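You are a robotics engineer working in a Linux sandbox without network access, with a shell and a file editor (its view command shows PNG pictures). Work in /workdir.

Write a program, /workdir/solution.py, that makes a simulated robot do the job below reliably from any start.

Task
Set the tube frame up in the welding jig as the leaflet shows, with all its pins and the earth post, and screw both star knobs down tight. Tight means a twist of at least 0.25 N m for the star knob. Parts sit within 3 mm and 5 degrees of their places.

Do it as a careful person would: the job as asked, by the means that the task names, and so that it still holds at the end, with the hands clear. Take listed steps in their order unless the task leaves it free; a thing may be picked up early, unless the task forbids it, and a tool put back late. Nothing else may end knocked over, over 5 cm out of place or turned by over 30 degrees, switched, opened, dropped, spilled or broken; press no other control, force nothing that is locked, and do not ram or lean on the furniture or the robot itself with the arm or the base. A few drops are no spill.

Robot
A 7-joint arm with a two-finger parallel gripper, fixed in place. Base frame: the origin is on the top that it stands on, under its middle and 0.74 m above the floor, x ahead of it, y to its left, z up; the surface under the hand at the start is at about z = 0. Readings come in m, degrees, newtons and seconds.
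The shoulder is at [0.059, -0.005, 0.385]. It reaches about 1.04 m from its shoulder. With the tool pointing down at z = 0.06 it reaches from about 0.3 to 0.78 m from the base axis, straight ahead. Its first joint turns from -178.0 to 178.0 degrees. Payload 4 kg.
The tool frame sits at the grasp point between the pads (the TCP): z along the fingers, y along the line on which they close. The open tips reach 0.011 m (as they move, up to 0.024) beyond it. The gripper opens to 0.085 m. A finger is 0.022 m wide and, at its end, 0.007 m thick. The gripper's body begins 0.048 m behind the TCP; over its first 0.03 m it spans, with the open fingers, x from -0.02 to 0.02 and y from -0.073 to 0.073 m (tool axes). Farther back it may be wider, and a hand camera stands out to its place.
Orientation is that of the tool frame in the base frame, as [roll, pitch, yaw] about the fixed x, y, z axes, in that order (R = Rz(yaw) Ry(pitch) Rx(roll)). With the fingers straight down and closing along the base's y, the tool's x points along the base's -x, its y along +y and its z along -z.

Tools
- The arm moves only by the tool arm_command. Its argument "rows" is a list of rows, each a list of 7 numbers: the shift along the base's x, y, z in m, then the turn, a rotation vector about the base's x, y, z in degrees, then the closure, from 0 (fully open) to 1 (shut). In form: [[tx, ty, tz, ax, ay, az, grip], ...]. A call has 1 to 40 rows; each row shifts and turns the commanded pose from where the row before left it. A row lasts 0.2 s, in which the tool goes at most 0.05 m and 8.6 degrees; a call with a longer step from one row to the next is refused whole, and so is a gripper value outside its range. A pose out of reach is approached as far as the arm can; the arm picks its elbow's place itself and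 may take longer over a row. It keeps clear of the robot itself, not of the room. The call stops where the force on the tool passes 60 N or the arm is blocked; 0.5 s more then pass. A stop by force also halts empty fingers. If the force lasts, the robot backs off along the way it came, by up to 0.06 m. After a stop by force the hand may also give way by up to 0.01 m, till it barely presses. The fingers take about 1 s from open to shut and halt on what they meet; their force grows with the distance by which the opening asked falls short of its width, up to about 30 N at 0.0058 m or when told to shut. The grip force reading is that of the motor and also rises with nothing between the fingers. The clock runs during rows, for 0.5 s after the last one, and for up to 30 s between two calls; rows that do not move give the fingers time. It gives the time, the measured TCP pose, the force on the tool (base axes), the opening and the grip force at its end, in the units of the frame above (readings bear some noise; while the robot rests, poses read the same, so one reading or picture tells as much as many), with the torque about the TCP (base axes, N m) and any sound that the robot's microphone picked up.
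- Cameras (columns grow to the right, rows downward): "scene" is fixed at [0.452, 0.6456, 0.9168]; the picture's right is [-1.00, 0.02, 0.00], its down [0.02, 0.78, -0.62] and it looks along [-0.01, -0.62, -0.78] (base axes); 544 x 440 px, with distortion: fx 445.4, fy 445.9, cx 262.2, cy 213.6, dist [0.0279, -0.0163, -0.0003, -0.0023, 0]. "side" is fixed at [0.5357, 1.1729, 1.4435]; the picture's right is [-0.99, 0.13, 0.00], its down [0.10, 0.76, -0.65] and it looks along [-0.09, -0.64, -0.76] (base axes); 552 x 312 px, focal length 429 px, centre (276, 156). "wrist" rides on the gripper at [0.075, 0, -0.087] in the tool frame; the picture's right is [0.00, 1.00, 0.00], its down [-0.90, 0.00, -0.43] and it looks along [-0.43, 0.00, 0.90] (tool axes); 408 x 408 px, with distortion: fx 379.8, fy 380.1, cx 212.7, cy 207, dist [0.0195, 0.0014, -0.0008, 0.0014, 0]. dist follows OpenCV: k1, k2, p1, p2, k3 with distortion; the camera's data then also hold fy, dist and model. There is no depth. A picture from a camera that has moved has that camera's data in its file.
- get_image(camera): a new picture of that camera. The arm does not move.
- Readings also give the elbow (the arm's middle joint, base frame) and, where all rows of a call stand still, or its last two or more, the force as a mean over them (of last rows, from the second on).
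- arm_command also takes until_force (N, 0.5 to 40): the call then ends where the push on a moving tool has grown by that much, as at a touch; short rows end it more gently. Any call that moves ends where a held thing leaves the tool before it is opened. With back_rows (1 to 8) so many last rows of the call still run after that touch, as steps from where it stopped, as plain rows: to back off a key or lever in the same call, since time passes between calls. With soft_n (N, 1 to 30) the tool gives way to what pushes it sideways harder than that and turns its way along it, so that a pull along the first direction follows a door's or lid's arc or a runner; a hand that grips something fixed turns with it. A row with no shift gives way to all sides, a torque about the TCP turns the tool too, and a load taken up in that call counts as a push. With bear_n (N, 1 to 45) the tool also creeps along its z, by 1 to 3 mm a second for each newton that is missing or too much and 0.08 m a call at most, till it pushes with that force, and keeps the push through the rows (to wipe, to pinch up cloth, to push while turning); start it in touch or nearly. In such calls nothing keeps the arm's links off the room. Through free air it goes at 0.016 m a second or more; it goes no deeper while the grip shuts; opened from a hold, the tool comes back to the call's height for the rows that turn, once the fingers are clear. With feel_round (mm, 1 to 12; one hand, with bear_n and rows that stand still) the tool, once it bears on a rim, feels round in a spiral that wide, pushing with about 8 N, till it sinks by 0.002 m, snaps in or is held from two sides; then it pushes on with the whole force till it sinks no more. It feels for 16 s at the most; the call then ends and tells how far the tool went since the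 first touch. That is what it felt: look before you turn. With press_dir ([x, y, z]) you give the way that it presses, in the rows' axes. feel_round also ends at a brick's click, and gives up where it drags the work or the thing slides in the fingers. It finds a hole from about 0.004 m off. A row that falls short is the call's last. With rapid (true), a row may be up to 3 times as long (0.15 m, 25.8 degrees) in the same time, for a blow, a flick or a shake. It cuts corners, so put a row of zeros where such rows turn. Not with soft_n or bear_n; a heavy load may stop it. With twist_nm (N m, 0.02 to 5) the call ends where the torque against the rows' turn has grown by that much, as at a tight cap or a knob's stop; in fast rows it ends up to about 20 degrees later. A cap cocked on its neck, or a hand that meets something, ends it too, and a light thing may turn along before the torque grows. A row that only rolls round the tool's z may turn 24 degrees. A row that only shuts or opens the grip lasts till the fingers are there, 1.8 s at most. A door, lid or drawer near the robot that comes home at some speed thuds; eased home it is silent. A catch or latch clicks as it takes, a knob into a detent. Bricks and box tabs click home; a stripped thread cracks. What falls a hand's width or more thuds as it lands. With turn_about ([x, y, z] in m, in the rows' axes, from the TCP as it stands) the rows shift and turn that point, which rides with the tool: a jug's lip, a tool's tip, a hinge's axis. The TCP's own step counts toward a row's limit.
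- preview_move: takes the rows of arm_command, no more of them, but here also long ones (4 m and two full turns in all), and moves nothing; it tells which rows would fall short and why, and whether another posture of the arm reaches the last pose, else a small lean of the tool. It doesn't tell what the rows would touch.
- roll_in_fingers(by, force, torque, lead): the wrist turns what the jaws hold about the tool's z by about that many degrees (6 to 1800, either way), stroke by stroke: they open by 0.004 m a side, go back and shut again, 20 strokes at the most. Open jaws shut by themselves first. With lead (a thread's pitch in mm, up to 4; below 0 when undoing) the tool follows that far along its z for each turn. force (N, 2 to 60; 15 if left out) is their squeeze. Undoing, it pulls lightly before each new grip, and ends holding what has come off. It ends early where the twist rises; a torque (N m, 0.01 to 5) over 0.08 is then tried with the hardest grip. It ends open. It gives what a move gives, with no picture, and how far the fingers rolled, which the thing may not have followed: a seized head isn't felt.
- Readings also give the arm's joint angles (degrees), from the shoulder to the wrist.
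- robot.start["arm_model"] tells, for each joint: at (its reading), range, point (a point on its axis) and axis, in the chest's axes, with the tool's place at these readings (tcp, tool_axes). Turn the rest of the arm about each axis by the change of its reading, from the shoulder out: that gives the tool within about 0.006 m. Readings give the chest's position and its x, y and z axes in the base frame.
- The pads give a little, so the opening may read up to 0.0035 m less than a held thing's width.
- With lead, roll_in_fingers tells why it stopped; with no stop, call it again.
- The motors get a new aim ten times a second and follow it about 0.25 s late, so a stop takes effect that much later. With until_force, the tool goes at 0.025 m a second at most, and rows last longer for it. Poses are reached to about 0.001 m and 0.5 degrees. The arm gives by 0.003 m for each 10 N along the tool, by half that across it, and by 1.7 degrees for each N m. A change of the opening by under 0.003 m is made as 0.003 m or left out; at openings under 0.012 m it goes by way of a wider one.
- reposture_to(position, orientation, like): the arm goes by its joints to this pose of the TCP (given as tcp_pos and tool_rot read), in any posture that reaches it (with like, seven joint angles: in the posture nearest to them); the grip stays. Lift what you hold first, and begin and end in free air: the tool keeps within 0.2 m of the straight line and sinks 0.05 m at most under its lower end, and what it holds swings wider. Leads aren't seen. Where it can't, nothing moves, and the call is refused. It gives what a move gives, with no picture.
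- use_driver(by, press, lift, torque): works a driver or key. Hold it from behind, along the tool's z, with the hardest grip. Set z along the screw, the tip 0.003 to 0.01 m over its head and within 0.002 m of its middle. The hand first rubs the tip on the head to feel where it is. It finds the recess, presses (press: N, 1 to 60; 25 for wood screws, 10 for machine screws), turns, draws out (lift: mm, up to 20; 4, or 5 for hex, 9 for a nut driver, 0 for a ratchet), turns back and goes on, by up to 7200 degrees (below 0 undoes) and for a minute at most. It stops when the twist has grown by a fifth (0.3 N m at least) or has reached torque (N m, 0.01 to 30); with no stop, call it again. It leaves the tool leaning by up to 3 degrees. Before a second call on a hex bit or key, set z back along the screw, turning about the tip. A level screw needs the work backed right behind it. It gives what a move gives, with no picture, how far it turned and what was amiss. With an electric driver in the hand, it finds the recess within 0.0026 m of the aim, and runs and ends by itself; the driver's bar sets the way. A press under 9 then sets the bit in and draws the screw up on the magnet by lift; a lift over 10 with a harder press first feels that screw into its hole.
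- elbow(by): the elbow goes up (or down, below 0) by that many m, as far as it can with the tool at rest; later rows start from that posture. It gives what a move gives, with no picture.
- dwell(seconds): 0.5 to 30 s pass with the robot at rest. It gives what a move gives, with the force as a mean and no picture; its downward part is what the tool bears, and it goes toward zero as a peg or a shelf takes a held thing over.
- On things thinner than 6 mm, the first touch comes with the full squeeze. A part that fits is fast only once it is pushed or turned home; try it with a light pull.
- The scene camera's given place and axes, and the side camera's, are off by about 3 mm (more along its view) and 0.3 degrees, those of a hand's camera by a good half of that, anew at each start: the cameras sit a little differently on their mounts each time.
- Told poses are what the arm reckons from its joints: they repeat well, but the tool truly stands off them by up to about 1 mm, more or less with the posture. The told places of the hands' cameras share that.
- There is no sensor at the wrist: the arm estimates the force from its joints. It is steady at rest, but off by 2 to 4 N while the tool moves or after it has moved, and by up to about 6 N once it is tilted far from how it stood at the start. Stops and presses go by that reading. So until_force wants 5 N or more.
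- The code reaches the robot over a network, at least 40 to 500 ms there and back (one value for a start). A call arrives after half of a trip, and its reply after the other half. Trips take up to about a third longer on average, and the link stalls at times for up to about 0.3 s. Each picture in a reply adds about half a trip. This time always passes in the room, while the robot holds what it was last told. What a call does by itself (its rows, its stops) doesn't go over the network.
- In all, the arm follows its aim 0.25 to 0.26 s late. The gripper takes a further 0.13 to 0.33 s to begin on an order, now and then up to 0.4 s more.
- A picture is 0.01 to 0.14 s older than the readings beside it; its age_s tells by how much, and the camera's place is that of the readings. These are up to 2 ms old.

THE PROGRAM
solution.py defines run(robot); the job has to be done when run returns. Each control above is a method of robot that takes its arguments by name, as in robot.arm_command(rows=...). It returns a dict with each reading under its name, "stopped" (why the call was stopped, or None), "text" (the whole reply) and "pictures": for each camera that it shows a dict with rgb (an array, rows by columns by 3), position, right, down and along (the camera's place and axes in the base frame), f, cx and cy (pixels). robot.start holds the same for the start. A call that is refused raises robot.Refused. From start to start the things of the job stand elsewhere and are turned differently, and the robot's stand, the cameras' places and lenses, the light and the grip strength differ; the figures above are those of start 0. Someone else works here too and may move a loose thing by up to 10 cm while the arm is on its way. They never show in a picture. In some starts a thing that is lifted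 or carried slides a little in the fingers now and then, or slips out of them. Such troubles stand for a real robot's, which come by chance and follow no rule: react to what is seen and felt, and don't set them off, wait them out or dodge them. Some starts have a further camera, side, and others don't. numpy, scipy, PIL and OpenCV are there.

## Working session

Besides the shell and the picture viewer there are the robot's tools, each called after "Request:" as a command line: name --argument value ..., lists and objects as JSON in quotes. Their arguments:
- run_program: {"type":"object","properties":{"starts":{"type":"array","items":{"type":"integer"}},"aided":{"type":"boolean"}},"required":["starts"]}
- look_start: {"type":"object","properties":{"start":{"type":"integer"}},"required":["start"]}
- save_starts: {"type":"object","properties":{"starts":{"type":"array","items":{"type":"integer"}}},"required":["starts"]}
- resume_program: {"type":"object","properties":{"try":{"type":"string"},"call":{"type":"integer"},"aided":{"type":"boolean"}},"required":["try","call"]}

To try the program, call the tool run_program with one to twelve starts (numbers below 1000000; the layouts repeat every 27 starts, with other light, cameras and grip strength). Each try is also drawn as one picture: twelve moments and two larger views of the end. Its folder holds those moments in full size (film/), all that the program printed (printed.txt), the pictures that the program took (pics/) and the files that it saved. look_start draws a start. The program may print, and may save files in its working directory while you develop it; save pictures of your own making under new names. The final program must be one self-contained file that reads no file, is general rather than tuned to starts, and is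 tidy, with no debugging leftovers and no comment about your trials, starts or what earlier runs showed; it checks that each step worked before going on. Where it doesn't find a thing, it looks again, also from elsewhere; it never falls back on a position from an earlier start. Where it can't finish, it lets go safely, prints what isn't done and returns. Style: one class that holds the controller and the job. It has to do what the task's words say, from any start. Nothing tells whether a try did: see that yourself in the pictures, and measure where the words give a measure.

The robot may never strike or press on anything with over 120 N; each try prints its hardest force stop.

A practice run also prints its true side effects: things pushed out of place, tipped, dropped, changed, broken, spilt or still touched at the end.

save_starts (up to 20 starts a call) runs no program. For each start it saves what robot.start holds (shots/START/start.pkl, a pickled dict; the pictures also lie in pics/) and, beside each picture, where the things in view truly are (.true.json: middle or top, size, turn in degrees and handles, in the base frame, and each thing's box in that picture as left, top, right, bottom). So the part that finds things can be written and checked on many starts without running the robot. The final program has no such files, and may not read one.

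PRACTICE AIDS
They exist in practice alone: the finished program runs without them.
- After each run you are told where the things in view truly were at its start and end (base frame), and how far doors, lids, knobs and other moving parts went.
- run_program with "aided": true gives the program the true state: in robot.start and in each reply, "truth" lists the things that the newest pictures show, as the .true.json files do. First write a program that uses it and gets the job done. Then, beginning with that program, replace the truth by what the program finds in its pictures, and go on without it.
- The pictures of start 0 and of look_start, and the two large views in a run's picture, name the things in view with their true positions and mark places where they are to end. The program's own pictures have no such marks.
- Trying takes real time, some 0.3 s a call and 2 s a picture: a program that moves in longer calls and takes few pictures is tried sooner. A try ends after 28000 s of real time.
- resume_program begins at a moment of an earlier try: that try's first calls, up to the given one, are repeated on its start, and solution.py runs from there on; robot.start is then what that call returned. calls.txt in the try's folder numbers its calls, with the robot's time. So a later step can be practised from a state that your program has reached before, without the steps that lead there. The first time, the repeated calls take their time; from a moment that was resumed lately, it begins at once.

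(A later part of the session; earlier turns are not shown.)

```bash
cd /workdir && cat src/a_head.py src/b_body.py src/c_move.py
```

```text
"""Sets a tube frame up in a welding jig: pins, tubes, clamp bars, star knobs, earth post.

Lengths are in metres and angles in degrees. A pose is a 4 x 4 matrix in the base frame.
A part's own frame has its origin in the middle of its foot, z up and x along its length.
A solid is a convex body, given as rows of planes (nx, ny, nz, d) with n . p + d <= 0 inside.
"""
import contextlib
import itertools
import math
from types import SimpleNamespace as Record

import cv2
import numpy as np
from scipy.linalg import block_diag
from scipy.sparse.csgraph import dijkstra
from scipy.spatial.transform import Rotation

MM = 0.001
UP = np.array([0.0, 0.0, 1.0])

# The jig, in its own frame: the origin is the middle of its top, the red ring is at +x, +y.
JIG_SIZE = np.array([350, 250, 40]) * MM
OUTER_PINS = np.array([(100, -100), (-100, -100), (100, 100), (-100, 100)]) * MM
INNER_PINS = np.array([(100, 0), (150, 0), (-100, 0), (-150, 0)]) * MM
EARTH_HOLE = np.array([150, 100]) * MM
HOLES = np.array([(x, y) for x in range(-150, 151, 50) for y in range(-100, 101, 50)
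                  if (abs(x), y) != (50, 0)]) * MM
STUDS = np.array([(50, 0), (-50, 0)]) * MM
SHANK, THREAD, PITCH = 18 * MM, 9 * MM, 1.5 * MM
HOLE_RADIUS, RING_RADII = 8 * MM, (10 * MM, 17 * MM)
LOBES, BORE_RADIUS = 7, 5.1 * MM
STAR_RADIUS, STAR_DEPTH, STAR_STAND = 19.2 * MM, 2.6 * MM, 18 * MM

# Round parts as (radius, height) along their outline; long parts as (length, width, height).
PROFILES = {
    "pin": np.array([(6.3, 0), (7.8, 1.5), (7.8, 18), (12, 18), (12, 32.5), (9, 39)]) * MM,
    "post": np.array([(6.3, 0), (7.8, 1.5), (7.8, 18), (12, 18), (12, 26), (8, 26), (8, 55),
                      (10, 55), (10, 59), (8, 61)]) * MM,
    "knob": np.array([(10.5, 0), (10.5, 12), (19.2, 12), (19.2, 25.5)]) * MM,
    "stud": np.array([(12, 0), (12, 18), (9, 22), (5, 22), (5, 47)]) * MM,
}
BLOCKS = {
    "long": np.array([274, 25, 25]) * MM,
    "short": np.array([174, 25, 25]) * MM,
    "cross": np.array([124, 25, 25]) * MM,
    "bar": np.array([170, 28, 12]) * MM,
    "rack": np.array([244, 100, 24]) * MM,
}
RACK_HOLES = np.array([(x, y) for x in range(-100, 101, 50) for y in (-27.5, 27.5)]) * MM
MITRED, SHANKED = ("long", "short"), ("pin", "post")
TUBES, TUBE_CORNER, TUBE_WALL = ("long", "short", "cross"), 1.7 * MM, 2 * MM
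FURNITURE = ("jig", "leaflet")
PARTS = {"bar": 2, "post": 1, "long": 2, "short": 2, "cross": 2, "knob": 2, "pin": 8}

# The leaflet's easel from the side as (back, up), starting at its front edge, and its width.
EASEL = np.array([(0, 0), (190, 0), (190, 4), (156, 262), (151, 263), (0, 4)]) * MM
EASEL_WIDTH = 420 * MM

# The ways a thing rests: a round one's pitch or a long one's roll, then the height, half length
# and half width of what shows of it from above.
ATTITUDES = {
    "long": {"upright": (0, 25, 137, 12.5), "lying": (-90, 25, 137, 12.5), "inverted": (90, 25, 137, 12.5)},
    "short": {"upright": (0, 25, 87, 12.5), "lying": (-90, 25, 87, 12.5), "inverted": (90, 25, 87, 12.5)},
    "cross": {"upright": (0, 25, 62, 12.5)},
    "bar": {"upright": (0, 12, 85, 14), "lying": (90, 28, 85, 6)},
    "rack": {"upright": (0, 24, 122, 50)},
    "pin": {"upright": (0, 37, 10, 10), "lying": (90, 17, 19, 9), "inverted": (180, 21, 11, 11)},
    "post": {"upright": (0, 59, 10, 10), "lying": (90, 17, 30, 9), "inverted": (180, 59, 10, 10)},
    "knob": {"upright": (0, 25, 18, 18), "lying": (-90, 27, 11, 17), "inverted": (180, 16, 18, 18)},
}
NEUTRAL, BLUE, COPPER, FOREIGN = range(4)
COLOURS = {"bar": BLUE, "post": COPPER, "rack": FOREIGN}

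# Where the fingers go on a resting part: the width between them, the places along the part,
# and how high their lowest corner stays over the surface, the liked values first.
GRIPS = {
    ("pin", "upright"): (24, (0,), (20,)),
    ("pin", "lying"): (24, (10, 6, 13), (2,)),
    ("pin", "inverted"): (24, (0,), (7, 11)),
    ("post", "upright"): (24, (0,), (20,)),
    ("post", "lying"): (24, (-8, -3), (2,)),
    ("post", "inverted"): (24, (0,), (30,)),
    ("knob", "upright"): (37, (0,), (11,)),
    ("knob", "lying"): (37, (-6,), (6,)),
    ("knob", "inverted"): (37, (0,), (2,)),
    ("long", "upright"): (25, (0, 20, -20, 40, -40), (7, 13, 18)),
    ("short", "upright"): (25, (28, -28, 0, 42, -42), (7, 13, 18)),
    ("cross", "upright"): (25, (28, -28, 0, 42, -42), (7, 13, 18)),
    ("bar", "upright"): (28, (0, 22, -22, 42, -42), (2.5, 5)),
    ("bar", "lying"): (12, (0, 22, -22), (18,)),
    **{(kind, attitude): (25, (0, 20, -20), (18,)) for kind in MITRED for attitude in ("lying", "inverted")},
}
TIPPING = 56
TILTS = (0, 5, -5, 10, -10, 17, -17, 24, -24, 31, -31, 38, -38, 45, -45, 52, -52, 59)
HOVER, PEEK = 85 * MM, 42 * MM

# A part's way into its seat, as offsets (along, outward, up, pitch) from it. A long tube is pushed
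# against its pins, a short one comes in from outside the mitres, a cross tube dips one end first.
ENTRIES = {
    "pin": [(0, 0, 22, 0), (0, 0, -1, 0)],
    "post": [(0, 0, 22, 0), (0, 0, -1, 0)],
    "long": [(0, -1.5, 26, 0), (0, -1.5, 1.5, 0), (0, 1.4, 1.5, 0), (0, 1.4, -1, 0)],
    "short": [(0, 2.3, 30, 0), (0, 2.3, 21, 0), (0, 0.2, 18.5, 0), (0, 0.2, -1, 0)],
    "cross": [(-1.2, 0, 32, 2.5), (-1.2, 0, 25, 2.5), (1.2, 0, 25, 2.5), (1, 0, 19, 0), (0, 0, -1, 0)],
    "bar": [(0, 0, 26, 0), (0, 0, -1, 0)],
    "knob": [(0, 0, 15, 0), (0, 0, 5, 0)],
}

# The twist in N m that a knob has to withstand, and the degrees that the wrist gives for each N m.
TIGHTENING, WRIST_GIVE = 0.4, 1.7
FULL_GAP = 0.0852
PLANES = 14


def pose(place=(0, 0, 0), yaw=0.0, pitch=0.0, roll=0.0):
    """The pose at a place, turned by Rz(yaw) Ry(pitch) Rx(roll)."""
    out = np.eye(4)
    out[:3, :3] = Rotation.from_euler("xyz", [roll, pitch, yaw], degrees=True).as_matrix()
    out[:len(place), 3] = place
    return out


def shifted(frame, shift):
    out = frame.copy()
    out[:3, 3] += shift
    return out


def stepped(frame, shift, turn):
    """A pose after a shift and a turn, given as a rotation vector about the base's axes."""
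    out = shifted(frame, shift)
    out[:3, :3] = Rotation.from_rotvec(turn, degrees=True).as_matrix() @ frame[:3, :3]
    return out


def carry(frame, points):
    """Points given in a frame, in that frame's parent."""
    return np.asarray(points) @ frame[:3, :3].T + frame[:3, 3]


def placed(frames, points):
    """The same points in each of several frames, as frames x points x 3."""
    return np.asarray(points) @ frames[:, :3, :3].transpose(0, 2, 1) + frames[:, None, :3, 3]


def invert(frame):
    out = np.eye(4)
    out[:3, :3] = frame[:3, :3].T
    out[:3, 3] = -frame[:3, :3].T @ frame[:3, 3]
    return out


def twisted(twists):
    """The pose, or poses, of a shift and a rotation vector in radians."""
    rows = np.reshape(twists, (-1, 6))
    out = np.tile(np.eye(4), (len(rows), 1, 1))
    out[:, :3, :3], out[:, :3, 3] = Rotation.from_rotvec(rows[:, 3:]).as_matrix(), rows[:, :3]
    return out.reshape(*np.shape(twists)[:-1], 4, 4)


def twist_of(frame):
    return np.r_[frame[:3, 3], Rotation.from_matrix(frame[:3, :3]).as_rotvec()]


def adjoint(frame):
    """The matrix that takes a small twist from a frame to that frame's parent."""
    turn = frame[:3, :3]
    return np.block([[turn, np.cross(frame[:3, 3], turn.T).T], [np.zeros((3, 3)), turn]])


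def leeway(x, y, z, roll, pitch, yaw, frame=np.eye(4)):
    """The weight matrix for a twist that may be so many mm and degrees along a frame's axes."""
    spread = np.r_[np.array([x, y, z]) * MM, np.radians([roll, pitch, yaw])] + 1e-6
    scaled = adjoint(invert(frame)) / spread[:, None]
    return scaled.T @ scaled


def turn_between(a, b):
    """The rotation vector about the base's axes that turns pose a into pose b."""
    return Rotation.from_matrix(b[:3, :3] @ a[:3, :3].T).as_rotvec(degrees=True)


def bearing(vector):
    return math.degrees(math.atan2(vector[1], vector[0]))


def heading(angle):
    return np.array([math.cos(math.radians(angle)), math.sin(math.radians(angle)), 0.0])


def wrap(angle):
    return (angle + 180) % 360 - 180


def norm(vectors):
    return np.linalg.norm(vectors, axis=-1)


def unit(vectors):
    return vectors / np.maximum(norm(vectors), 1e-12)[..., None]


def ramp(values, zero, one):
    return ((values - zero) / (one - zero)).clip(0, 1)


def new_thing(kind, frame, attitude="upright", doubt=0.0, score=0.0):
    """What is known of a thing: how it rests, how far that may be off, and its seat once it has one."""
    return Record(kind=kind, pose=frame, attitude=attitude, doubt=doubt, score=score, racked=False, astray=False,
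                  seat=None)


class Setback(Exception):
    """A step did not work; the message says why."""


class JigSetter:
    """The controller and the job."""

    # ------------------------------------------------------------------ shapes and clearance

    @staticmethod
    def prism(outline, bottom, top, frame=np.eye(4)):
        """The solid over a convex, anticlockwise outline."""
        outline = np.asarray(outline, float)
        along = unit(np.roll(outline, -1, 0) - outline)
        out = np.c_[along[:, 1], -along[:, 0]]
        planes = np.tile([0.0, 0.0, 1.0, -top], (PLANES, 1))
        planes[1] = 0, 0, -1, bottom
        planes[2:2 + len(out)] = np.c_[out, np.zeros(len(out)), -(out * outline).sum(1)]
        return planes @ invert(frame)

    def box(self, low, high, frame=np.eye(4)):
        outline = [low[:2], (high[0], low[1]), high[:2], (low[0], high[1])]
        return self.prism(outline, low[2], high[2], frame)

    def drum(self, radius, bottom, top, frame=np.eye(4)):
        angles = np.arange(PLANES - 2) * 2 * np.pi / (PLANES - 2)
        return self.prism(1.02 * radius * np.c_[np.cos(angles), np.sin(angles)], bottom, top, frame)

    @staticmethod
    def outline(kind):
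        """A long part seen from above; a mitred tube has its longer side at +y."""
        x, y = BLOCKS[kind][:2] / 2
        cut = 2 * y if kind in MITRED else 0
        return np.array([(cut - x, -y), (x - cut, -y), (x, y), (-x, y)])

    def solids(self, kind, frame, girth=max):
        """The solids that a thing consists of; a taper counts with its girth."""
        if kind in PROFILES:
            steps = itertools.pairwise(PROFILES[kind])
            return [self.drum(girth(a[0], b[0]), a[1], b[1], frame) for a, b in steps if b[1] > a[1]]
        if kind in BLOCKS:
            return [self.prism(self.outline(kind), 0, BLOCKS[kind][2], frame)]
        if kind == "unseen":
            return [self.box((-2, 0.15, 0), (2, 2, 0.27), frame)]
        if kind == "leaflet":
            return [self.prism(EASEL, -EASEL_WIDTH / 2, EASEL_WIDTH / 2, frame @ pose(yaw=90, roll=90))]
        x, y, height = JIG_SIZE * (0.5, 0.5, 1)
        tabs = [self.box((-x - 0.018, side - 0.011, -height), (x + 0.018, side + 0.011, 0.009 - height),
                         frame) for side in (-0.09, 0.09)]
        studs = [solid for stud in STUDS for solid in self.solids("stud", frame @ pose(stud))]
        return [self.box((-x, -y, -height), (x, y, 0), frame)] + tabs + studs

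    def stand(self):
        """The robot's own plate, pedestal, column, and its pole with the head."""
        return [self.box((-0.1, -0.137, 0.068), (0.122, 0.213, 0.102)),
                self.drum(0.125, 0, 0.07),
                self.drum(0.052, 0.1, 0.43, pose(self.shoulder[:2])),
                self.drum(0.035, 0.1, 0.92, pose((-0.06, 0.17))),
                self.box((-0.1, 0.105, 0.76), (0.045, 0.235, 0.93))]

    def obstacles(self, without=(), margin_of_doubt=True):
        """All solids known to stand in the way."""
        found = self.stand()
        for thing in self.things:
            if not any(thing is other for other in without):
                grown = (0, 0, 0, thing.doubt if margin_of_doubt else 0)
                found += [solid - grown for solid in self.solids(thing.kind, thing.pose)]
        return np.array(found)

    def furniture(self):
        """The solids that stay where they are."""
        return self.obstacles([thing for thing in self.things if thing.kind not in FURNITURE and not thing.seat], False)

    def airspace(self):
        """The obstacles, and a layer over the table and the jig for things that may have moved there."""
        layers = [self.box((-2, -2, -1), (2, 2, self.level + 0.045))]
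        if self.calibrated:
            layers.append(self.box(JIG_SIZE * (-0.5, -0.5, 0), JIG_SIZE * (0.5, 0.5, 0.9), self.jig.pose))
        return np.vstack([self.obstacles(), layers])

    def skin(self, kind):
        """Points on a part's surface, in its own frame."""
        if kind in PROFILES:
            ring = np.array([heading(angle) for angle in range(0, 360, 30)])
            return np.vstack([ring * radius + UP * z for radius, z in PROFILES[kind]])
        if kind == "jig":
            return np.array(list(itertools.product((-0.5, 0.5), (-0.5, 0.5), (-1, 0)))) * JIG_SIZE
        if kind == "leaflet":
            return np.array([(x, *corner) for x in np.linspace(-0.5, 0.5, 9) * EASEL_WIDTH for corner in EASEL])
        corners = self.outline(kind)
        rim = np.vstack([np.linspace(a, b, int(norm(b - a) / 0.012) + 2)
                         for a, b in zip(corners, np.roll(corners, -1, 0))])
        return np.vstack([np.c_[rim, np.full(len(rim), z)] for z in (0, BLOCKS[kind][2])])

    @staticmethod
    def tip_reach(gap):
        """How far the finger tips stand out beyond the TCP at an opening."""
        return math.sqrt(0.05715 ** 2 - (gap / 2 - 0.0049) ** 2) - 0.0323

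    def hand_balls(self, gap):
        """Balls (x, y, z, radius) in the tool frame that outline the hand and the wrist."""
        tip = self.tip_reach(gap) / MM
        finger = [(x, y, tip - up, 0) for x in (-11, -5.5, 0, 5.5, 11) for y in (0, 7)
                  for up in (0, 6, 12, 20, 28)]
        finger += [(x, y, tip - up, 0) for x in (-7.5, 0, 7.5)
                   for y, up in ((13, 6), (13, 13), (13.5, 20), (15, 27))]
        finger += [(x, y, tip - up, 5) for x in (-10, 0, 10)
                   for y, up in ((3, 39), (12, 38), (24, 46), (3, 52))]
        finger = np.array(finger, float) + (0, gap / 2 / MM, 0, 0)
        middle = (gap / 2 / MM + 20 + 56) / 2
        side = [(x, y, z, 12) for x in (-7, 7) for y, z in ((middle, -52), (56, -76), (24, -68))]
        side = np.vstack([finger, side])
        body = [(x, y, -58, 10) for x in (-10, 10) for y in (-10, 10)]
        body += [(-42, y, z, 16) for y in (-6, 6) for z in (-95, -115)]
        body += [(80, y, -100, 19) for y in (-8, 8)] + [(55, 0, -112, 14)]
        body += [(62, y, -149, 23) for y in (-26, 0, 26)]
        body += [(0, 0, -z, 46) for z in (125, 160, 200, 240, 280, 310)]
        return np.vstack([side, side * (1, -1, 1, 1), np.add(body, (0, 0, 0, 3))]) * MM

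    def load_balls(self, kind, in_hand):
        points = carry(in_hand, self.skin(kind))
        return np.c_[points, np.zeros(len(points))]

    def clearance(self, tools, balls, solids, floor=True):
        """For each tool pose, the least distance of the balls from the solids, table and wall."""
        points = placed(np.reshape(tools, (-1, 4, 4)), balls[:, :3])
        return self.distance(points, balls[:, 3], solids, floor).min(1)

    def distance(self, points, radii, solids, floor=True):
        """Distances up to 0.05 from balls (poses x balls x 3) to solids, table and wall."""
        least = np.full(points.shape[:2], 0.05)
        if floor:
            least = np.minimum(least, points[..., 2] - self.level - radii)
        if self.table is not None:
            off_table = (points @ self.table[2:6, :3].T + self.table[2:6, 3]).max(-1)
            in_own_room = 0.45 - norm(points[..., :2])
            least = np.minimum(least, np.maximum(-off_table, in_own_room) - radii)
        middles = points.mean(1)
        spread = (norm(points - middles[:, None]) + radii).max(1)
        for solid in solids:
            near = (middles @ solid[:, :3].T + solid[:, 3]).max(-1) < spread + 0.05
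            if near.any():
                apart = (solid[:, :3] @ points[near].reshape(-1, 3).T + solid[:, 3:]).max(0)
                least[near] = np.minimum(least[near], apart.reshape(-1, len(radii)) - radii)
        return least

    # ------------------------------------------------------------------ kinematics

    def learn_arm(self):
        start = self.robot.start
        model = start["arm_model"]
        chest = pose(start["chest position"])
        chest[:3, :3] = np.array(start["chest axes"]).T
        self.home = np.array(model["at"])
        self.limits = np.array(model["range"]).T
        self.pivots = carry(chest, model["point"])
        self.axes = unit(np.array(model["axis"]) @ chest[:3, :3].T)
        tool = pose(model["tcp"])
        tool[:3, :3] = Rotation.from_matrix(np.array(model["tool_axes"]).T).as_matrix()
        self.home_tool = chest @ tool
        self.shoulder = np.array([*self.pivots[0, :2], self.pivots[1, 2]])
        joints = [self.shoulder, self.pivots[3], self.pivots[5], self.home_tool[:3, 3]]
        self.links = norm(np.diff(joints, axis=0))

    def forward(self, joints):
        """Tool poses, elbows and wrists for rows of joint angles."""
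        joints = np.atleast_2d(joints)
        chain = np.tile(np.eye(4), (len(joints), 1, 1))
        places = []
        for axis, pivot, turn in zip(self.axes, self.pivots, (joints - self.home).T):
            places.append(chain[:, :3, :3] @ pivot + chain[:, :3, 3])
            step = np.tile(np.eye(4), (len(joints), 1, 1))
            step[:, :3, :3] = Rotation.from_rotvec(turn[:, None] * axis, degrees=True).as_matrix()
            step[:, :3, 3] = pivot - step[:, :3, :3] @ pivot
            chain = chain @ step
        return chain @ self.home_tool, places[3], places[5]

    def in_reach(self, tools):
        """Whether the wrist is neither too near the shoulder nor too far from it."""
        tools = np.asarray(tools)
        span = norm(tools[..., :3, 3] - tools[..., :3, 2] * self.links[2] - self.shoulder)
        return (span > 0.254) & (span < 0.722)

    def postures(self, tool):
        """Joint angles that reach a tool pose, and how awkward each posture is."""
        if not self.in_reach(tool):
            return np.zeros((0, 7)), np.zeros(0)
        upper, fore, hand = self.links
        wrist = tool[:3, 3] - tool[:3, 2] * hand - self.shoulder
        span = norm(wrist)
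        bend = math.acos((span ** 2 - upper ** 2 - fore ** 2) / (2 * upper * fore))
        lift = math.atan2(fore * math.sin(bend), upper + fore * math.cos(bend))
        swivel = np.arange(-48, 49, 6) + 0.01
        aim = Rotation.from_euler("ZY", [math.atan2(wrist[1], wrist[0]), math.acos(wrist[2] / span)])
        arm = (aim * Rotation.from_euler("z", swivel[:, None], degrees=True)
               * Rotation.from_euler("y", -lift))
        rest = ((arm * Rotation.from_euler("y", bend)).inv()
                * Rotation.from_matrix(tool[:3, :3] @ np.diag([-1.0, -1.0, 1.0])))

        def both_ways(turns):
            m = turns.as_matrix()
            angles = np.degrees([np.arctan2(m[:, 1, 2], m[:, 0, 2]), np.arccos(m[:, 2, 2].clip(-1, 1)),
                                 np.arctan2(m[:, 2, 1], -m[:, 2, 0])]).T
            return angles, angles * (1, -1, 1) + (180, 0, 180)

        bends = np.full(len(swivel), math.degrees(bend))
        joints = np.vstack([np.c_[a, bends, b] for a in both_ways(arm) for b in both_ways(rest)])
        joints = wrap(joints * (1, 1, -1, 1, -1, 1, -1))
        spare = np.array([8, 8, 8, 0, 12, 8, 14])
        fine = ((joints > self.limits[0] + spare) & (joints < self.limits[1] - spare)).all(1)
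        fine &= np.abs(joints[:, 2]) < 100
        awkward = ((np.tile(swivel, 4) / 30) ** 2 + (joints[:, 2] / 70) ** 2
                   + (joints[:, 4] / 90) ** 2 + (joints[:, 6] / 125) ** 4
                   + (np.minimum(joints[:, 1] + 8, 0) / 12) ** 2)
        return joints[fine], awkward[fine]

    def arm_clearance(self, joints, solids):
        """The least clearance of upper arm and forearm in each of these postures."""
        _, elbows, wrists = self.forward(joints)
        shares = np.linspace(0, 1, 7)[:, None]
        links = np.concatenate([self.shoulder + (elbows - self.shoulder)[:, None] * shares[3:],
                                elbows[:, None] + (wrists - elbows)[:, None] * shares[1:]], 1)
        radii = np.array([50, 52, 60, 70, 60, 50, 45, 45, 50, 55]) * MM
        return self.distance(links, radii, solids).min(1)

    def easiest(self, tool, near=None, count=1):
        """The best postures for a tool pose that keep the arm off its stand, with their costs."""
        joints, cost = self.postures(tool)
        if len(joints):
            room = self.arm_clearance(joints, self.stand())
            joints, cost = joints[room > 0.012], (cost + 40 * (0.05 - room))[room > 0.012]
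            if near is not None:
                cost = cost + np.abs(joints - near).sum(1) / 150
        order = np.argsort(cost)[:3 * count:3]
        return joints[order], cost[order]

    def moving_balls(self):
        balls = self.hand_balls(self.gap)
        if self.held:
            balls = np.vstack([balls, self.load_balls(self.held.kind, self.held.in_hand)])
        return balls

    def detours(self, here, end, scatter):
        """Postures to go by: over both ends of a way, round the stand, and some at random."""
        stops = []
        for joints in (here, end):
            tool = self.forward(joints)[0][0]
            offset = (tool[:3, 3] - self.shoulder) * (1, 1, 0)
            for rise, share in ((0.07, 0), (0.13, 0.3), (0.2, 1), (0, 0.6)):
                inward = (unit(offset) * 0.42 - offset) * share
                stops += list(self.easiest(shifted(tool, UP * rise + inward), joints, 2)[0])
            stops += list(joints + self.dice.normal(size=(scatter, 7)) * (30, 15, 30, 12, 20, 12, 20))
        for side, spin, (out, height) in itertools.product(range(-150, 91, 30), (here[6], end[6]),
                                                           ((0.3, 0.2), (0.42, 0.22), (0.42, 0.33))):
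            hub = self.shoulder * (1, 1, 0) + heading(side) * out + UP * height
            stops += list(self.easiest(pose(hub, side + spin, roll=180))[0])
        stops = np.array(stops).reshape(-1, 7)
        return stops[((stops > self.limits[0] + 4) & (stops < self.limits[1] - 4)).all(1)]

    def route(self, goal, barred=()):
        """Postures that lead to a tool pose clear of everything, not through the barred ones."""
        balls, solids = self.moving_balls(), self.airspace()
        here = np.array(self.reading["joint angles"])

        def rooms(joints):
            return self.arm_clearance(joints, solids), self.clearance(self.forward(joints)[0], balls, solids)

        def free(a, b):
            steps = np.linspace(a, b, int(np.abs(b - a).max() / 2.5) + 3)
            if any(np.abs(steps[1:] - joints).max(1).min() < 3 for joints in barred):
                return False
            return all(room.min() >= min(wanted, room[0] - 0.001, room[-1] - 0.001)
                       for room, wanted in zip(rooms(steps), (0.008, 0.02)))

        ends, extra = self.easiest(goal, here, 3)
        if not len(ends):
            raise Setback("the place is out of reach")
        if free(here, ends[0]):
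            return [ends[0]]
        for scatter in (0, 60):
            stops = self.detours(here, ends[0], scatter)
            arm, hand = rooms(stops)
            nodes = np.vstack([here, ends, stops[(arm > 0.01) & (hand > 0.02)]])
            costs = np.abs(nodes[:, None] - nodes).max(-1) + 25
            passed = set()
            for _ in range(400):
                lengths, before = dijkstra(costs, indices=0, return_predecessors=True)
                totals = lengths[1:1 + len(ends)] + 60 * extra
                if not np.isfinite(totals.min()):
                    break
                way = [1 + int(np.argmin(totals))]
                while way[0] != 0:
                    way.insert(0, before[way[0]])
                for a, b in itertools.pairwise(way):
                    if (a, b) not in passed and not free(nodes[a], nodes[b]):
                        costs[a, b] = costs[b, a] = np.inf
                        break
                    passed.add((a, b))
                else:
                    return list(nodes[way[1:]])
        raise Setback("no clear way to the place")
    # ------------------------------------------------------------------ moving

    def note(self, reading, aim=None):
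        """Keeps a reading and the commanded pose, and checks the grip. Tells whether the arm followed."""
        self.reading = reading
        self.tool = pose(reading["tcp_pos"], *reading["tool_rot"][::-1])
        self.gap = reading["finger_gap"]
        followed = aim is not None and not reading["stopped"] and norm(aim[:3, 3] - self.tool[:3, 3]) < 0.008
        self.aim = aim if followed else self.tool
        if self.held and not self.spans(self.held.width):
            held, self.held = self.held, None
            self.set_gap(0)
            if self.gap > 0.005:
                self.held, held.width = held, self.gap
            raise Setback("it has slipped")
        return followed

    def spans(self, width):
        return -0.0045 < self.gap - width < 0.002

    def command(self, tools, **options):
        """Moves through some poses, a row for each. Tells whether it got there without a stop."""
        aim, rows = self.aim, []
        for tool in tools:
            shift, turn = np.round(tool[:3, 3] - aim[:3, 3], 4), np.round(turn_between(aim, tool), 1)
            aim = stepped(aim, shift, turn)
            rows.append(np.r_[shift, turn, self.closure].tolist())
        try:
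            reading = self.robot.arm_command(rows=rows, **options)
        except self.robot.Refused as refusal:
            raise Setback(f"a move was refused: {refusal}") from None
        return self.note(reading, aim)

    def line(self, *goals, step=0.02, **options):
        """Moves in straight lines through some poses, with a short rest at each."""
        tools = []
        for here, goal in itertools.pairwise((self.aim, *goals)):
            shift, turn = goal[:3, 3] - here[:3, 3], turn_between(here, goal)
            count = min(40 // len(goals) - 1, math.ceil(max(norm(shift) / step, norm(turn) / 5, 1)))
            tools += [stepped(here, shift * share, turn * share) for share in np.arange(1, count + 1) / count] + [goal]
        return self.command(tools, **options)

    def feel_to(self, *goals, force=8):
        """Moves slowly through some poses, ending at a touch. Tells whether there was none."""
        return self.line(*goals, step=0.005, until_force=force)

    def travel(self, goal):
        """Goes to a pose in free air, by the joints, round whatever stands in the way."""
        barred = []
        while len(barred) < 6:
            here = np.array(self.reading["joint angles"])
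            stops = []
            for stop in self.route(goal, barred[2:]):
                count = math.ceil(max(np.abs(stop - here) / (60, 60, 60, 60, 90, 60, 360)))
                stops += list(np.linspace(here, stop, max(count, 1) + 1)[1:])
                here = stop
            for tool, stop in zip(list(self.forward(stops)[0][:-1]) + [goal], stops):
                if not self.repose(tool, stop):
                    barred.append(stop)
                    if len(barred) <= 2 and self.glide(tool, stop) and tool is goal:
                        return
                    break
            else:
                return
        raise Setback("the arm found no way to the place")

    def glide(self, tool, joints):
        """The tool's path of one stretch of a way, with the posture left to the arm."""
        tools = [*self.forward(np.linspace(self.reading["joint angles"], joints, 6)[1:-1])[0], tool]
        return all(self.line(goal) for goal in tools) and norm(turn_between(self.tool, tool)) < 2

    def repose(self, tool, joints):
        """One stretch of a way by the joints. Tells whether the robot took it."""
        angles = Rotation.from_matrix(tool[:3, :3]).as_euler("xyz", degrees=True)
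        try:
            reading = self.robot.reposture_to(position=tool[:3, 3].tolist(), orientation=angles.tolist(),
                                              like=joints.tolist())
        except self.robot.Refused:
            return False
        self.note(reading, tool)
        if reading["stopped"]:
            raise Setback(f"the arm was stopped: {reading['stopped']}")
        return True

    def set_gap(self, gap):
        self.closure = min(1.0, max(0.0, 1 - gap / FULL_GAP))
        self.command([self.aim])
```

```bash
cd /workdir && cat src/d_view.py src/e_fit.py
```

```text
    # ------------------------------------------------------------------ pictures

    @staticmethod
    def told_camera(picture):
        camera = pose(picture["position"])
        axes = np.array([picture["right"], picture["down"], picture["along"]]).T
        camera[:3, :3] = Rotation.from_matrix(axes).as_matrix()
        return camera

    def make_view(self, picture, on_hand):
        """A picture with its camera. A hand camera's view also keeps the tool's pose."""
        view = Record(rgb=np.asarray(picture["rgb"], np.float32), gap=self.gap, slopes=None, classes=None,
                      before=None, things=[],
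                      tool=self.tool if on_hand else None,
                      camera=self.tool @ self.mount if on_hand else self.told_camera(picture),
                      focal=np.array([picture["f"], picture.get("fy", picture["f"])]),
                      centre=np.array([picture["cx"], picture["cy"]]),
                      dist=np.array(picture.get("dist", np.zeros(5)), float))
        view.open = self.finger_mask(view)
        return view

    def snap(self, camera="wrist"):
        picture = self.robot.get_image(camera=camera)["pictures"][camera]
        return self.make_view(picture, camera == "wrist")

    @staticmethod
    def project(view, points, camera=None):
        """Pixels of points; those outside the lens's field land far off the picture."""
        local = carry(invert(view.camera if camera is None else camera), points)
        depth = np.maximum(local[..., 2], 1e-4)
        x, y = local[..., 0] / depth, local[..., 1] / depth
        k1, k2, p1, p2, k3 = view.dist
        r2 = np.minimum(x * x + y * y, 1.0)
        swell = 1 + r2 * (k1 + r2 * (k2 + r2 * k3))
        bent = np.stack([x * swell + 2 * p1 * x * y + p2 * (r2 + 2 * x * x),
                         y * swell + p1 * (r2 + 2 * y * y) + 2 * p2 * x * y], -1)
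        return (bent * view.focal + view.centre).clip(-5000, 5000)

    @staticmethod
    def cast(view, pixels, height):
        """Where the rays through pixels meet a level plane."""
        matrix = np.array([[view.focal[0], 0, view.centre[0]], [0, view.focal[1], view.centre[1]],
                           [0, 0, 1]])
        flat = cv2.undistortPoints(np.asarray(pixels, float).reshape(-1, 1, 2), matrix, view.dist)
        rays = np.c_[flat[:, 0], np.ones(len(flat))] @ view.camera[:3, :3].T
        eye = view.camera[:3, 3]
        return eye + rays * ((height - eye[2]) / np.minimum(rays[:, 2], -1e-6))[:, None]

    @staticmethod
    def sample(image, pixels, outside=0.0):
        """An image's values at pixels, given as rows x columns x 2."""
        pixels = pixels.astype(np.float32)
        return cv2.remap(image, pixels[..., 0], pixels[..., 1], cv2.INTER_LINEAR,
                         borderMode=cv2.BORDER_CONSTANT, borderValue=(outside,) * 4)

    @staticmethod
    def grid(frame, low, high, step, height):
        """A level grid of points, rows along a frame's y and columns along its x."""
        x, y = np.meshgrid(np.arange(low[0], high[0], step), np.arange(low[1], high[1], step))
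        points = carry(frame, np.stack([x, y, np.zeros_like(x)], -1))
        points[..., 2] = height
        return points

    def camera_at(self, target, distance, side, slant):
        """The tool pose whose camera looks at a target, slanted from above towards a bearing.

        The camera's bracket points towards that bearing too.
        """
        camera = pose(target, side, slant) @ pose((0, 0, distance), yaw=-90, roll=180)
        return camera @ invert(self.mount)

    @staticmethod
    def hidden(points, eye, solids):
        """Which points a solid hides from an eye."""
        shut = np.zeros(len(points), bool)
        for solid in solids:
            at_eye = (solid[:, :3] @ eye + solid[:, 3])[:, None]
            at_point = solid[:, :3] @ points.T + solid[:, 3:]
            if ((at_eye > 0) & (at_point > 0)).any(0).all():
                continue
            change = at_eye - at_point
            crossing = at_eye / np.where(np.abs(change) < 1e-12, 1e-12, change)
            enters = np.where(change > -1e-12, crossing, 0).max(0).clip(0, None)
            leaves = np.where(change > -1e-12, 1, crossing).min(0).clip(None, 1)
            shut |= enters < leaves
        return shut

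    def finger_boxes(self, gap):
        """The two fingers as boxes in the tool frame, each by its lowest and highest corner."""
        boxes = np.array([((-11, 0, -38), (11, 7.5, 0)), ((-8, 0, -38), (8, 14, -6)),
                          ((-15, 0, -52), (15, 32, -38)), ((-20, -12, -70), (20, 32, -52))])
        boxes = boxes * MM + (0, gap / 2, self.tip_reach(gap))
        return np.sort(np.vstack([boxes, boxes * (1, -1, 1)]), 1)

    def finger_solids(self, view):
        return [self.box(low, high, view.tool) for low, high in self.finger_boxes(view.gap)]

    def finger_mask(self, view):
        """1 where a picture shows the room, 0 where it shows the robot's fingers."""
        mask = np.ones(view.rgb.shape[:2], np.uint8)
        if view.tool is None:
            return mask
        for box in self.finger_boxes(view.gap):
            pixels = self.project(view, carry(view.tool, list(itertools.product(*box.T))))
            cv2.fillConvexPoly(mask, cv2.convexHull(np.round(pixels).astype(np.int32)), 0)
        return cv2.erode(mask, np.ones((9, 9) if self.calibrated else (19, 19)))

    def in_sight(self, view, points, solids=(), masked=True):
        """Which points a view shows."""
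        shape, points = points.shape[:-1], points.reshape(-1, 3)
        pixels = np.round(self.project(view, points)).astype(int)
        seen = ((pixels > 2) & (pixels < np.array(view.open.shape[::-1]) - 3)).all(1)
        if masked:
            seen[seen] = view.open[pixels[seen, 1], pixels[seen, 0]] > 0
        if seen.any():
            seen[seen] = ~self.hidden(points[seen], view.camera[:3, 3], solids)
        return seen.reshape(shape)

    def foresee(self, tool):
        """The view that the open hand would have at a tool pose, without its picture."""
        return Record(**{**vars(self.first_view), "tool": tool, "camera": tool @ self.mount})

    def vantages(self, target, distance, slants=(0, 12, -12, 25, -25), without=(), unlike=()):
        """Tool poses for a look at a target, the handiest first; not from directions used before."""
        options = list(itertools.product(range(0, 360, 20), slants))
        tools = np.array([self.camera_at(target, distance, *option) for option in options])
        fine = self.in_reach(tools)
        if fine.any():
            fine[fine] = self.clearance(tools[fine], self.moving_balls(), self.airspace()) > 0.022
        solids = self.obstacles(without, False)
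        round_it = target + 0.012 * np.array([heading(angle) for angle in range(0, 360, 60)])
        found = []
        for tool, (_, slant) in zip(tools[fine], np.array(options)[fine]):
            eye = (tool @ self.mount)[:3, 3]
            _, costs = self.easiest(tool, self.reading["joint angles"])
            if len(costs):
                cost = costs[0] + 0.12 * abs(slant - slants[0]) + 8 * self.hidden(round_it, eye, solids).mean()
                for other in unlike:
                    apart = math.degrees(norm(unit(eye - target) - unit(other.camera[:3, 3] - target)))
                    cost += 0.3 * max(0, 32 - apart)
                found.append((cost, tool))
        return [tool for _, tool in sorted(found, key=lambda entry: entry[0])]

    def look_from(self, tools):
        """A picture from the first of these tool poses that the arm gets to."""
        for tool in tools[:4]:
            try:
                self.travel(tool)
            except Setback:
                continue
            return self.snap()
        raise Setback("found no place to look from")

    # ------------------------------------------------------------------ the jig and the table

    def spot_jig(self, views):
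        """The jig's rough pose from the pattern of its yellow rings, or None."""
        step = 0.002
        points = self.grid(np.eye(4), (-0.4, -0.9), (0.9, 0.9), step, JIG_SIZE[2])
        flats = [self.sample(view.rgb, self.project(view, points)) for view in views]
        radius = np.hypot(*np.mgrid[-13:14, -13:14]) * step

        def ringed(image):
            ring, round_it, hole = [cv2.filter2D(image, -1, (mask / mask.sum()).astype(np.float32))
                                    for mask in ((radius > 0.0105) & (radius < 0.0165),
                                                 (radius > 0.02) & (radius < 0.025), radius < 0.007)]
            return ring - np.maximum(round_it, hole)

        yellow = np.max([ringed(flat[..., :2].mean(-1) - flat[..., 2]) for flat in flats], 0)
        red = np.max([ringed(flat[..., 0] - flat[..., 1]) for flat in flats], 0)
        peaks = (yellow == cv2.dilate(yellow, np.ones((15, 15)))) & (yellow > 12)
        rings = points[peaks][np.argsort(-yellow[peaks])[:12]]
        pattern = np.c_[np.vstack([OUTER_PINS, INNER_PINS]), np.zeros(8)]
        best, best_score = None, 5.0
        for (a, b), (c, d) in itertools.product(itertools.permutations(rings, 2),
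                                                itertools.combinations(pattern, 2)):
            if abs(norm(b - a) - norm(d - c)) > 0.008 or norm(d - c) < 0.19:
                continue
            jig = pose((a + b) / 2, bearing(b - a) - bearing(d - c)) @ pose(-(c + d) / 2)
            misses = norm(carry(jig, pattern)[:, None] - rings).min(1)
            cell = (carry(jig, [*EARTH_HOLE, 0]) - points[0, 0])[:2] / step
            redness = self.sample(red, cell[None, None])[0, 0]
            score = np.exp(-(misses / 0.006) ** 2).sum() + min(redness, 50) / 100
            if redness > 8 and score > best_score:
                best, best_score = jig, score
        return best

    def find_table(self, views):
        """The table top as a solid, squared to the jig: all that has the colour of the wood round the jig."""
        step, low = 0.005, np.array([-1.1, -0.9])
        points = self.grid(self.jig.pose, low, -low, step, 0.0)
        near = norm(points - self.jig.pose[:3, 3]) < 0.33
        wood = np.zeros(near.shape, np.uint8)
        for view in views:
            tints = self.sample(self.tints(view), self.project(view, points))[..., :2]
            warm = near & (tints[..., 0] < -0.18)
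            if warm.sum() > 400:
                wood |= (np.abs(tints - np.median(tints[warm], 0)) < (0.15, 0.07)).all(-1)
        wood = cv2.morphologyEx(wood, cv2.MORPH_OPEN, np.ones((5, 5)))
        labels = cv2.connectedComponents(cv2.dilate(wood | near, np.ones((17, 17))))[1]
        rows, columns = np.nonzero(near | wood & (labels == labels[near][0]))
        first, last = np.percentile(np.c_[columns, rows], (0.3, 99.7), axis=0) * step + low
        return self.box((*first, -1), (*last, 2), self.jig.pose)

    def on_table(self, points, margin=0.0):
        return (points @ self.table[2:6, :3].T + self.table[2:6, 3]).max(-1) < -margin

    def survey_poses(self, known=(), distance=0.46, slants=(0, 12, -12, 25, -25)):
        """Tool poses from which the hand camera sees what the known views leave of the table."""
        step = 0.02
        cells = self.grid(self.jig.pose, (-1.1, -0.9), (1.1, 0.9), step, 0.025)
        solids = self.furniture()
        wanted = self.on_table(cells, 0.02) & (norm(cells - self.shoulder * (1, 1, 0)) < 1.0)
        covers = self.distance(cells.reshape(1, -1, 3) + UP * 0.01, np.zeros(cells.size // 3), solids)
        wanted &= covers.reshape(wanted.shape) > 0.005

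        def strike(view):
            rays = unit(view.camera[:3, 3] - cells)
            wanted[self.in_sight(view, cells, solids) & (rays[..., 2] > 0.8)] = False

        for view in known:
            strike(view)
        found = []
        disc = cv2.getStructuringElement(cv2.MORPH_ELLIPSE, (19, 19)).astype(np.float32)
        for _ in range(24):
            gain = cv2.filter2D(wanted.astype(np.float32), -1, disc, borderType=cv2.BORDER_CONSTANT)
            if gain.max() < 9:
                break
            near = wanted & (norm(cells - cells.reshape(-1, 3)[np.argmax(gain)]) < 0.19)
            tools = self.vantages(cells[near].mean(0), distance, slants, self.things)
            before = wanted.sum()
            if tools:
                strike(self.foresee(tools[0]))
            if before - wanted.sum() >= 6:
                found.append(tools[:4])
            else:
                wanted &= ~near
        return sorted(found, key=lambda tools: bearing(tools[0][:3, 3] - self.shoulder))


    # ------------------------------------------------------------------ fitting shapes to pictures

    def contours(self, kind, eye, up):
        """Points and tangents of the edges that a thing shows to an eye, all in its own frame."""
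        def loop(points):
            return np.c_[points, unit(np.roll(points, -1, 0) - np.roll(points, 1, 0))]

        def circle(radius, z, centre=(0, 0), spacing=1.5 * MM):
            angles = np.linspace(0, 2 * np.pi, max(16, int(2 * np.pi * radius / spacing)), False)
            return loop(np.c_[np.cos(angles), np.sin(angles), 0 * angles] * radius + (*centre, z))

        def stretch(a, b, spacing=1.5 * MM):
            count = min(40, int(norm(np.subtract(b, a)) / spacing))
            points = np.linspace(a, b, count + 2)[1:-1]
            return np.c_[points, np.tile(unit(np.subtract(b, a)), (count, 1))]

        def ring_of(corners, spacing=1.5 * MM):
            return [stretch(a, b, spacing) for a, b in zip(corners, np.roll(corners, -1, 0))]

        def flanks(radius, low, high):
            if norm(eye[:2]) < 0.3 * abs(eye[2] - high) + radius:
                return []
            feet = [radius * heading(bearing(eye) + side * math.degrees(math.acos(radius / norm(eye[:2]))))
                    for side in (-1, 1)]
            return [stretch(foot + UP * low, foot + UP * high) for foot in feet]

        body = self.solids(kind, np.eye(4), min)
        if kind == "jig":
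            edges = [circle(HOLE_RADIUS, 0, hole, 3 * MM) for hole in HOLES]
            edges += [circle(radius, 0, hole, 3 * MM) for radius in RING_RADII
                      for hole in np.vstack([OUTER_PINS, INNER_PINS, EARTH_HOLE])]
        elif kind == "knob":
            angles = np.linspace(0, 2 * np.pi, 84, False)
            radii = STAR_RADIUS - STAR_DEPTH * (1 - np.cos(angles * LOBES)) / 2
            star = np.c_[np.cos(angles), np.sin(angles), 0 * angles] * radii[:, None]
            (hub, _), (_, low), _, (_, high) = PROFILES[kind]
            edges = [loop(star + UP * low), loop(star + UP * high), circle(hub, 0), circle(hub, low)]
            edges += [circle(BORE_RADIUS, z, spacing=MM) for z in (0, high)] + flanks(hub, 0, low)
            if norm(eye[:2]) > 0.3 * abs(eye[2] - high) + STAR_RADIUS:
                across = np.cross(unit(star - eye * (1, 1, 0)), eye)[:, 2]
                edges += [stretch(tip + UP * low, tip + UP * high) for tip in star[[across.argmin(), across.argmax()]]]
            body = [self.drum(hub, 0, low), self.drum(STAR_RADIUS - STAR_DEPTH / 2, low, high)]
        elif kind in PROFILES:
            edges = [circle(radius, z) for radius, z in PROFILES[kind]]
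            for (radius, low), (other, high) in itertools.pairwise(PROFILES[kind]):
                edges += flanks(radius, low, high) if radius == other else []
        elif kind == "leaflet":
            edges = ring_of(np.c_[np.array([-1, 1, 1, -1]) * EASEL_WIDTH / 2, EASEL[[5, 5, 4, 4]]])
            body = []
        else:
            height, feet, body = BLOCKS[kind][2], np.c_[self.outline(kind), np.zeros(4)], []
            normals = np.array([-UP, (0, 1, 0), UP, (0, -1, 0)])
            top = np.argmax(normals @ up)
            ends = np.array([(a, b, b + UP * height, a + UP * height) for a, b in (feet[[0, 3]], feet[[1, 2]])])
            ends = np.roll(ends, 3 - top, 1)
            edges = ring_of(ends[[0, 1, 1, 0], [0, 0, 3, 3]], 0.6 * MM)
            for side in edges[::2] if kind in TUBES else []:
                side[:, :3] -= normals[top] * TUBE_CORNER
            for face, sign in zip(ends, (-1, 1)) if kind != "rack" else ():
                if sign * unit(np.cross(face[1] - face[0], face[3] - face[0])) @ unit(eye - face[1]) > 0.1:
                    edges += ring_of(face)[:3]
                    if kind in TUBES:
                        edges += ring_of(face + (face.mean(0) - face) * 2 * TUBE_WALL / height)
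            holes = {"bar": [(0, 0)], "rack": RACK_HOLES}.get(kind, []) if top % 2 == 0 else []
            edges += [circle(BORE_RADIUS if kind == "bar" else HOLE_RADIUS, height * top / 2, hole, MM) for hole in holes]
        edges = np.vstack(edges)
        edges = edges[~self.hidden(edges[:, :3], eye, [solid + (0, 0, 0, 0.5 * MM) for solid in body])]
        return edges[:, :3], edges[:, 3:]

    def shown_edges(self, view, kind, frame, solids=(), held=False):
        """A thing's edge points that a view shows, in its own frame, and their normals in the picture."""
        points, tangents = self.contours(kind, carry(invert(frame), view.camera[:3, 3]), frame[2, :3])
        if held:
            seen = self.in_sight(view, carry(frame, points), self.finger_solids(view), masked=False)
        else:
            seen = self.in_sight(view, carry(frame, points), solids)
        points, tangents = points[seen], tangents[seen]
        along = unit(self.project(view, carry(frame, points + 1e-4 * tangents))
                     - self.project(view, carry(frame, points)))
        return points, along[:, ::-1] * (1, -1)

    def edge_strength(self, view, pixels, normals):
        """How strongly the colour changes across edges, at pixels given as edges x trials x 2."""
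        if view.slopes is None:
            smooth = cv2.GaussianBlur(view.rgb, (0, 0), 0.7)
            view.slopes = [cv2.Scharr(smooth, -1, *way, scale=1 / 32) for way in ((1, 0), (0, 1))]
        by_x, by_y = [self.sample(slope, pixels) for slope in view.slopes]
        x, y = normals.T[:, :, None, None]
        return (norm(by_x * x + by_y * y) - 0.7 * norm(by_y * x - by_x * y)).clip(0, None)

    def likeness(self, kind, frames, views, solids=(), held=False, like=None):
        """For some poses much like one, the share of a thing's edges that the views bear out."""
        frames = np.asarray(frames).reshape(-1, 4, 4)
        total, count = np.zeros(len(frames)), 0
        for view in views:
            points, normals = self.shown_edges(view, kind, frames[0] if like is None else like, solids, held)
            if len(points):
                strength = self.edge_strength(view, self.project(view, placed(frames, points).swapaxes(0, 1)), normals)
                total += (strength / (strength + 8)).sum(0)
                count += len(points)
        return total / (count + 10)

    def edge_equations(self, view, kind, frame, reach, solids=(), held=False):
        """Normal equations for the twist that lays a thing's edges on those in a picture."""
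        points, normals = self.shown_edges(view, kind, frame, solids, held)
        if len(points) < 8:
            return np.zeros((6, 6)), np.zeros(6)
        pixels = self.project(view, carry(frame, points))
        offsets = np.arange(-2 * reach - 1, 2 * reach + 1.01, 0.5)
        trials = pixels[:, None] + offsets[:, None] * normals[:, None]
        strength = self.edge_strength(view, trials, normals)
        strength = cv2.GaussianBlur(strength, (5, 1), 1.0)
        left, middle, right = strength[:, :-2], strength[:, 1:-1], strength[:, 2:]
        merit = (middle >= left) * (middle > right) * middle / (middle + 12)
        rows, best = np.arange(len(points)), np.argmax(merit * np.exp(-(offsets[1:-1] / reach) ** 2 / 2), 1)
        left, middle, right = left[rows, best], middle[rows, best], right[rows, best]
        misses = offsets[best + 1] + 0.25 * (right - left) / np.maximum(2 * middle - left - right, 1e-3)
        weights = (merit[rows, best] > 0) * middle ** 2 / (middle ** 2 + 36) / (1 + (misses / (0.6 * reach)) ** 2) ** 2
        misses = np.where(weights > 0, misses, 0)
        slopes = np.array([((self.project(view, carry(frame @ twisted(step), points)) - pixels) * normals).sum(1)
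                           for step in np.eye(6) * 1e-5]) * 1e5
        return (slopes * weights) @ slopes.T, (slopes * weights) @ misses

    def fit(self, kind, frame, views, loose, solids=(), held=False, reaches=(3, 2, 1.5, 1, 1), expected=None):
        """The pose near a given one, within a leeway of the expected one, that fits the views best."""
        start = frame if expected is None else expected
        for reach in reaches:
            matrix, vector = loose, -loose @ twist_of(invert(start) @ frame)
            for view in views:
                more = self.edge_equations(view, kind, frame, reach, solids, held)
                matrix, vector = matrix + more[0], vector + more[1]
            frame = frame @ twisted(np.linalg.solve(matrix, vector))
        return frame

    def best_shift(self, kind, frame, views, spans, step, solids=()):
        """The level shift of a pose, along and across its x, at which the views bear out most edges."""
        along, across = [np.arange(-round(span / step), round(span / step) + 1) * step for span in spans]
        level = pose(yaw=bearing(frame[:, 0]))
        frames = [shifted(frame, carry(level, (x, y, 0))) for x in along for y in across]
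        return frames[int(np.argmax(self.likeness(kind, frames, views, solids, like=frame)))]

    def agreement(self, frames, points, views, images):
        """For some poses, the mean of the views' images over a thing's points, summed over the views."""
        moved = placed(frames, points)
        return sum(self.sample(image, self.project(view, moved)).mean(1) for view, image in zip(views, images))

    def climb(self, merit, frames, spread, keep=12):
        """Poses, the best first, found by scattering ever more closely round those of most merit."""
        spread = np.r_[np.multiply(spread[:3], MM), np.radians(spread[3:])]
        for scale in 0.65 ** np.arange(8):
            twists = self.dice.normal(size=(keep, 40, 6)) * spread * scale
            twists[:, 0] = 0
            frames = (frames[np.argsort(-merit(frames))[:keep], None] @ twisted(twists)).reshape(-1, 4, 4)
        return frames[np.argsort(-merit(frames))]

    def calibrate(self, views):
        """Finds the jig's pose and how the hand camera sits on its mount, from views of the holes."""
        for _ in range(3):
            matrix = block_diag(leeway(20, 20, 0.3, 0, 0, 5), leeway(2, 2, 4, 0.3, 0.3, 0.3))
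            vector = -matrix @ np.r_[UP * (self.jig.pose[2, 3] - JIG_SIZE[2]), np.zeros(3),
                                     twist_of(invert(self.told_mount) @ self.mount)]
            for view in views:
                if len(self.shown_edges(view, "jig", self.jig.pose)[0]) < 200:
                    continue
                seen = self.best_shift("jig", self.jig.pose, [view], (0.008, 0.008), 0.001)
                seen = self.fit("jig", seen, [view], leeway(5, 5, 5, 1, 1, 1), reaches=(2, 1.5, 1, 1))
                sureness = self.edge_equations(view, "jig", seen, 1)[0] + np.eye(6)
                arm = leeway(0.4, 0.4, 0.4, 0.05, 0.05, 0.05, invert(self.jig.pose) @ view.tool)
                spread = np.linalg.inv(sureness) + np.linalg.inv(arm)
                effect = np.c_[np.eye(6), -adjoint(invert(self.jig.pose) @ view.camera)]
                weighed = effect.T @ np.linalg.inv(spread)
                matrix += weighed @ effect
                vector += weighed @ twist_of(invert(self.jig.pose) @ seen)
            change = np.linalg.solve(matrix, vector)
            self.jig.pose = self.jig.pose @ twisted(change[:6])
            self.mount = self.mount @ twisted(change[6:])
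            for view in views:
                view.camera = view.tool @ self.mount
        self.level = self.jig.pose[2, 3] - JIG_SIZE[2]
        self.calibrated = True
        for view in views:
            view.open = self.finger_mask(view)
```

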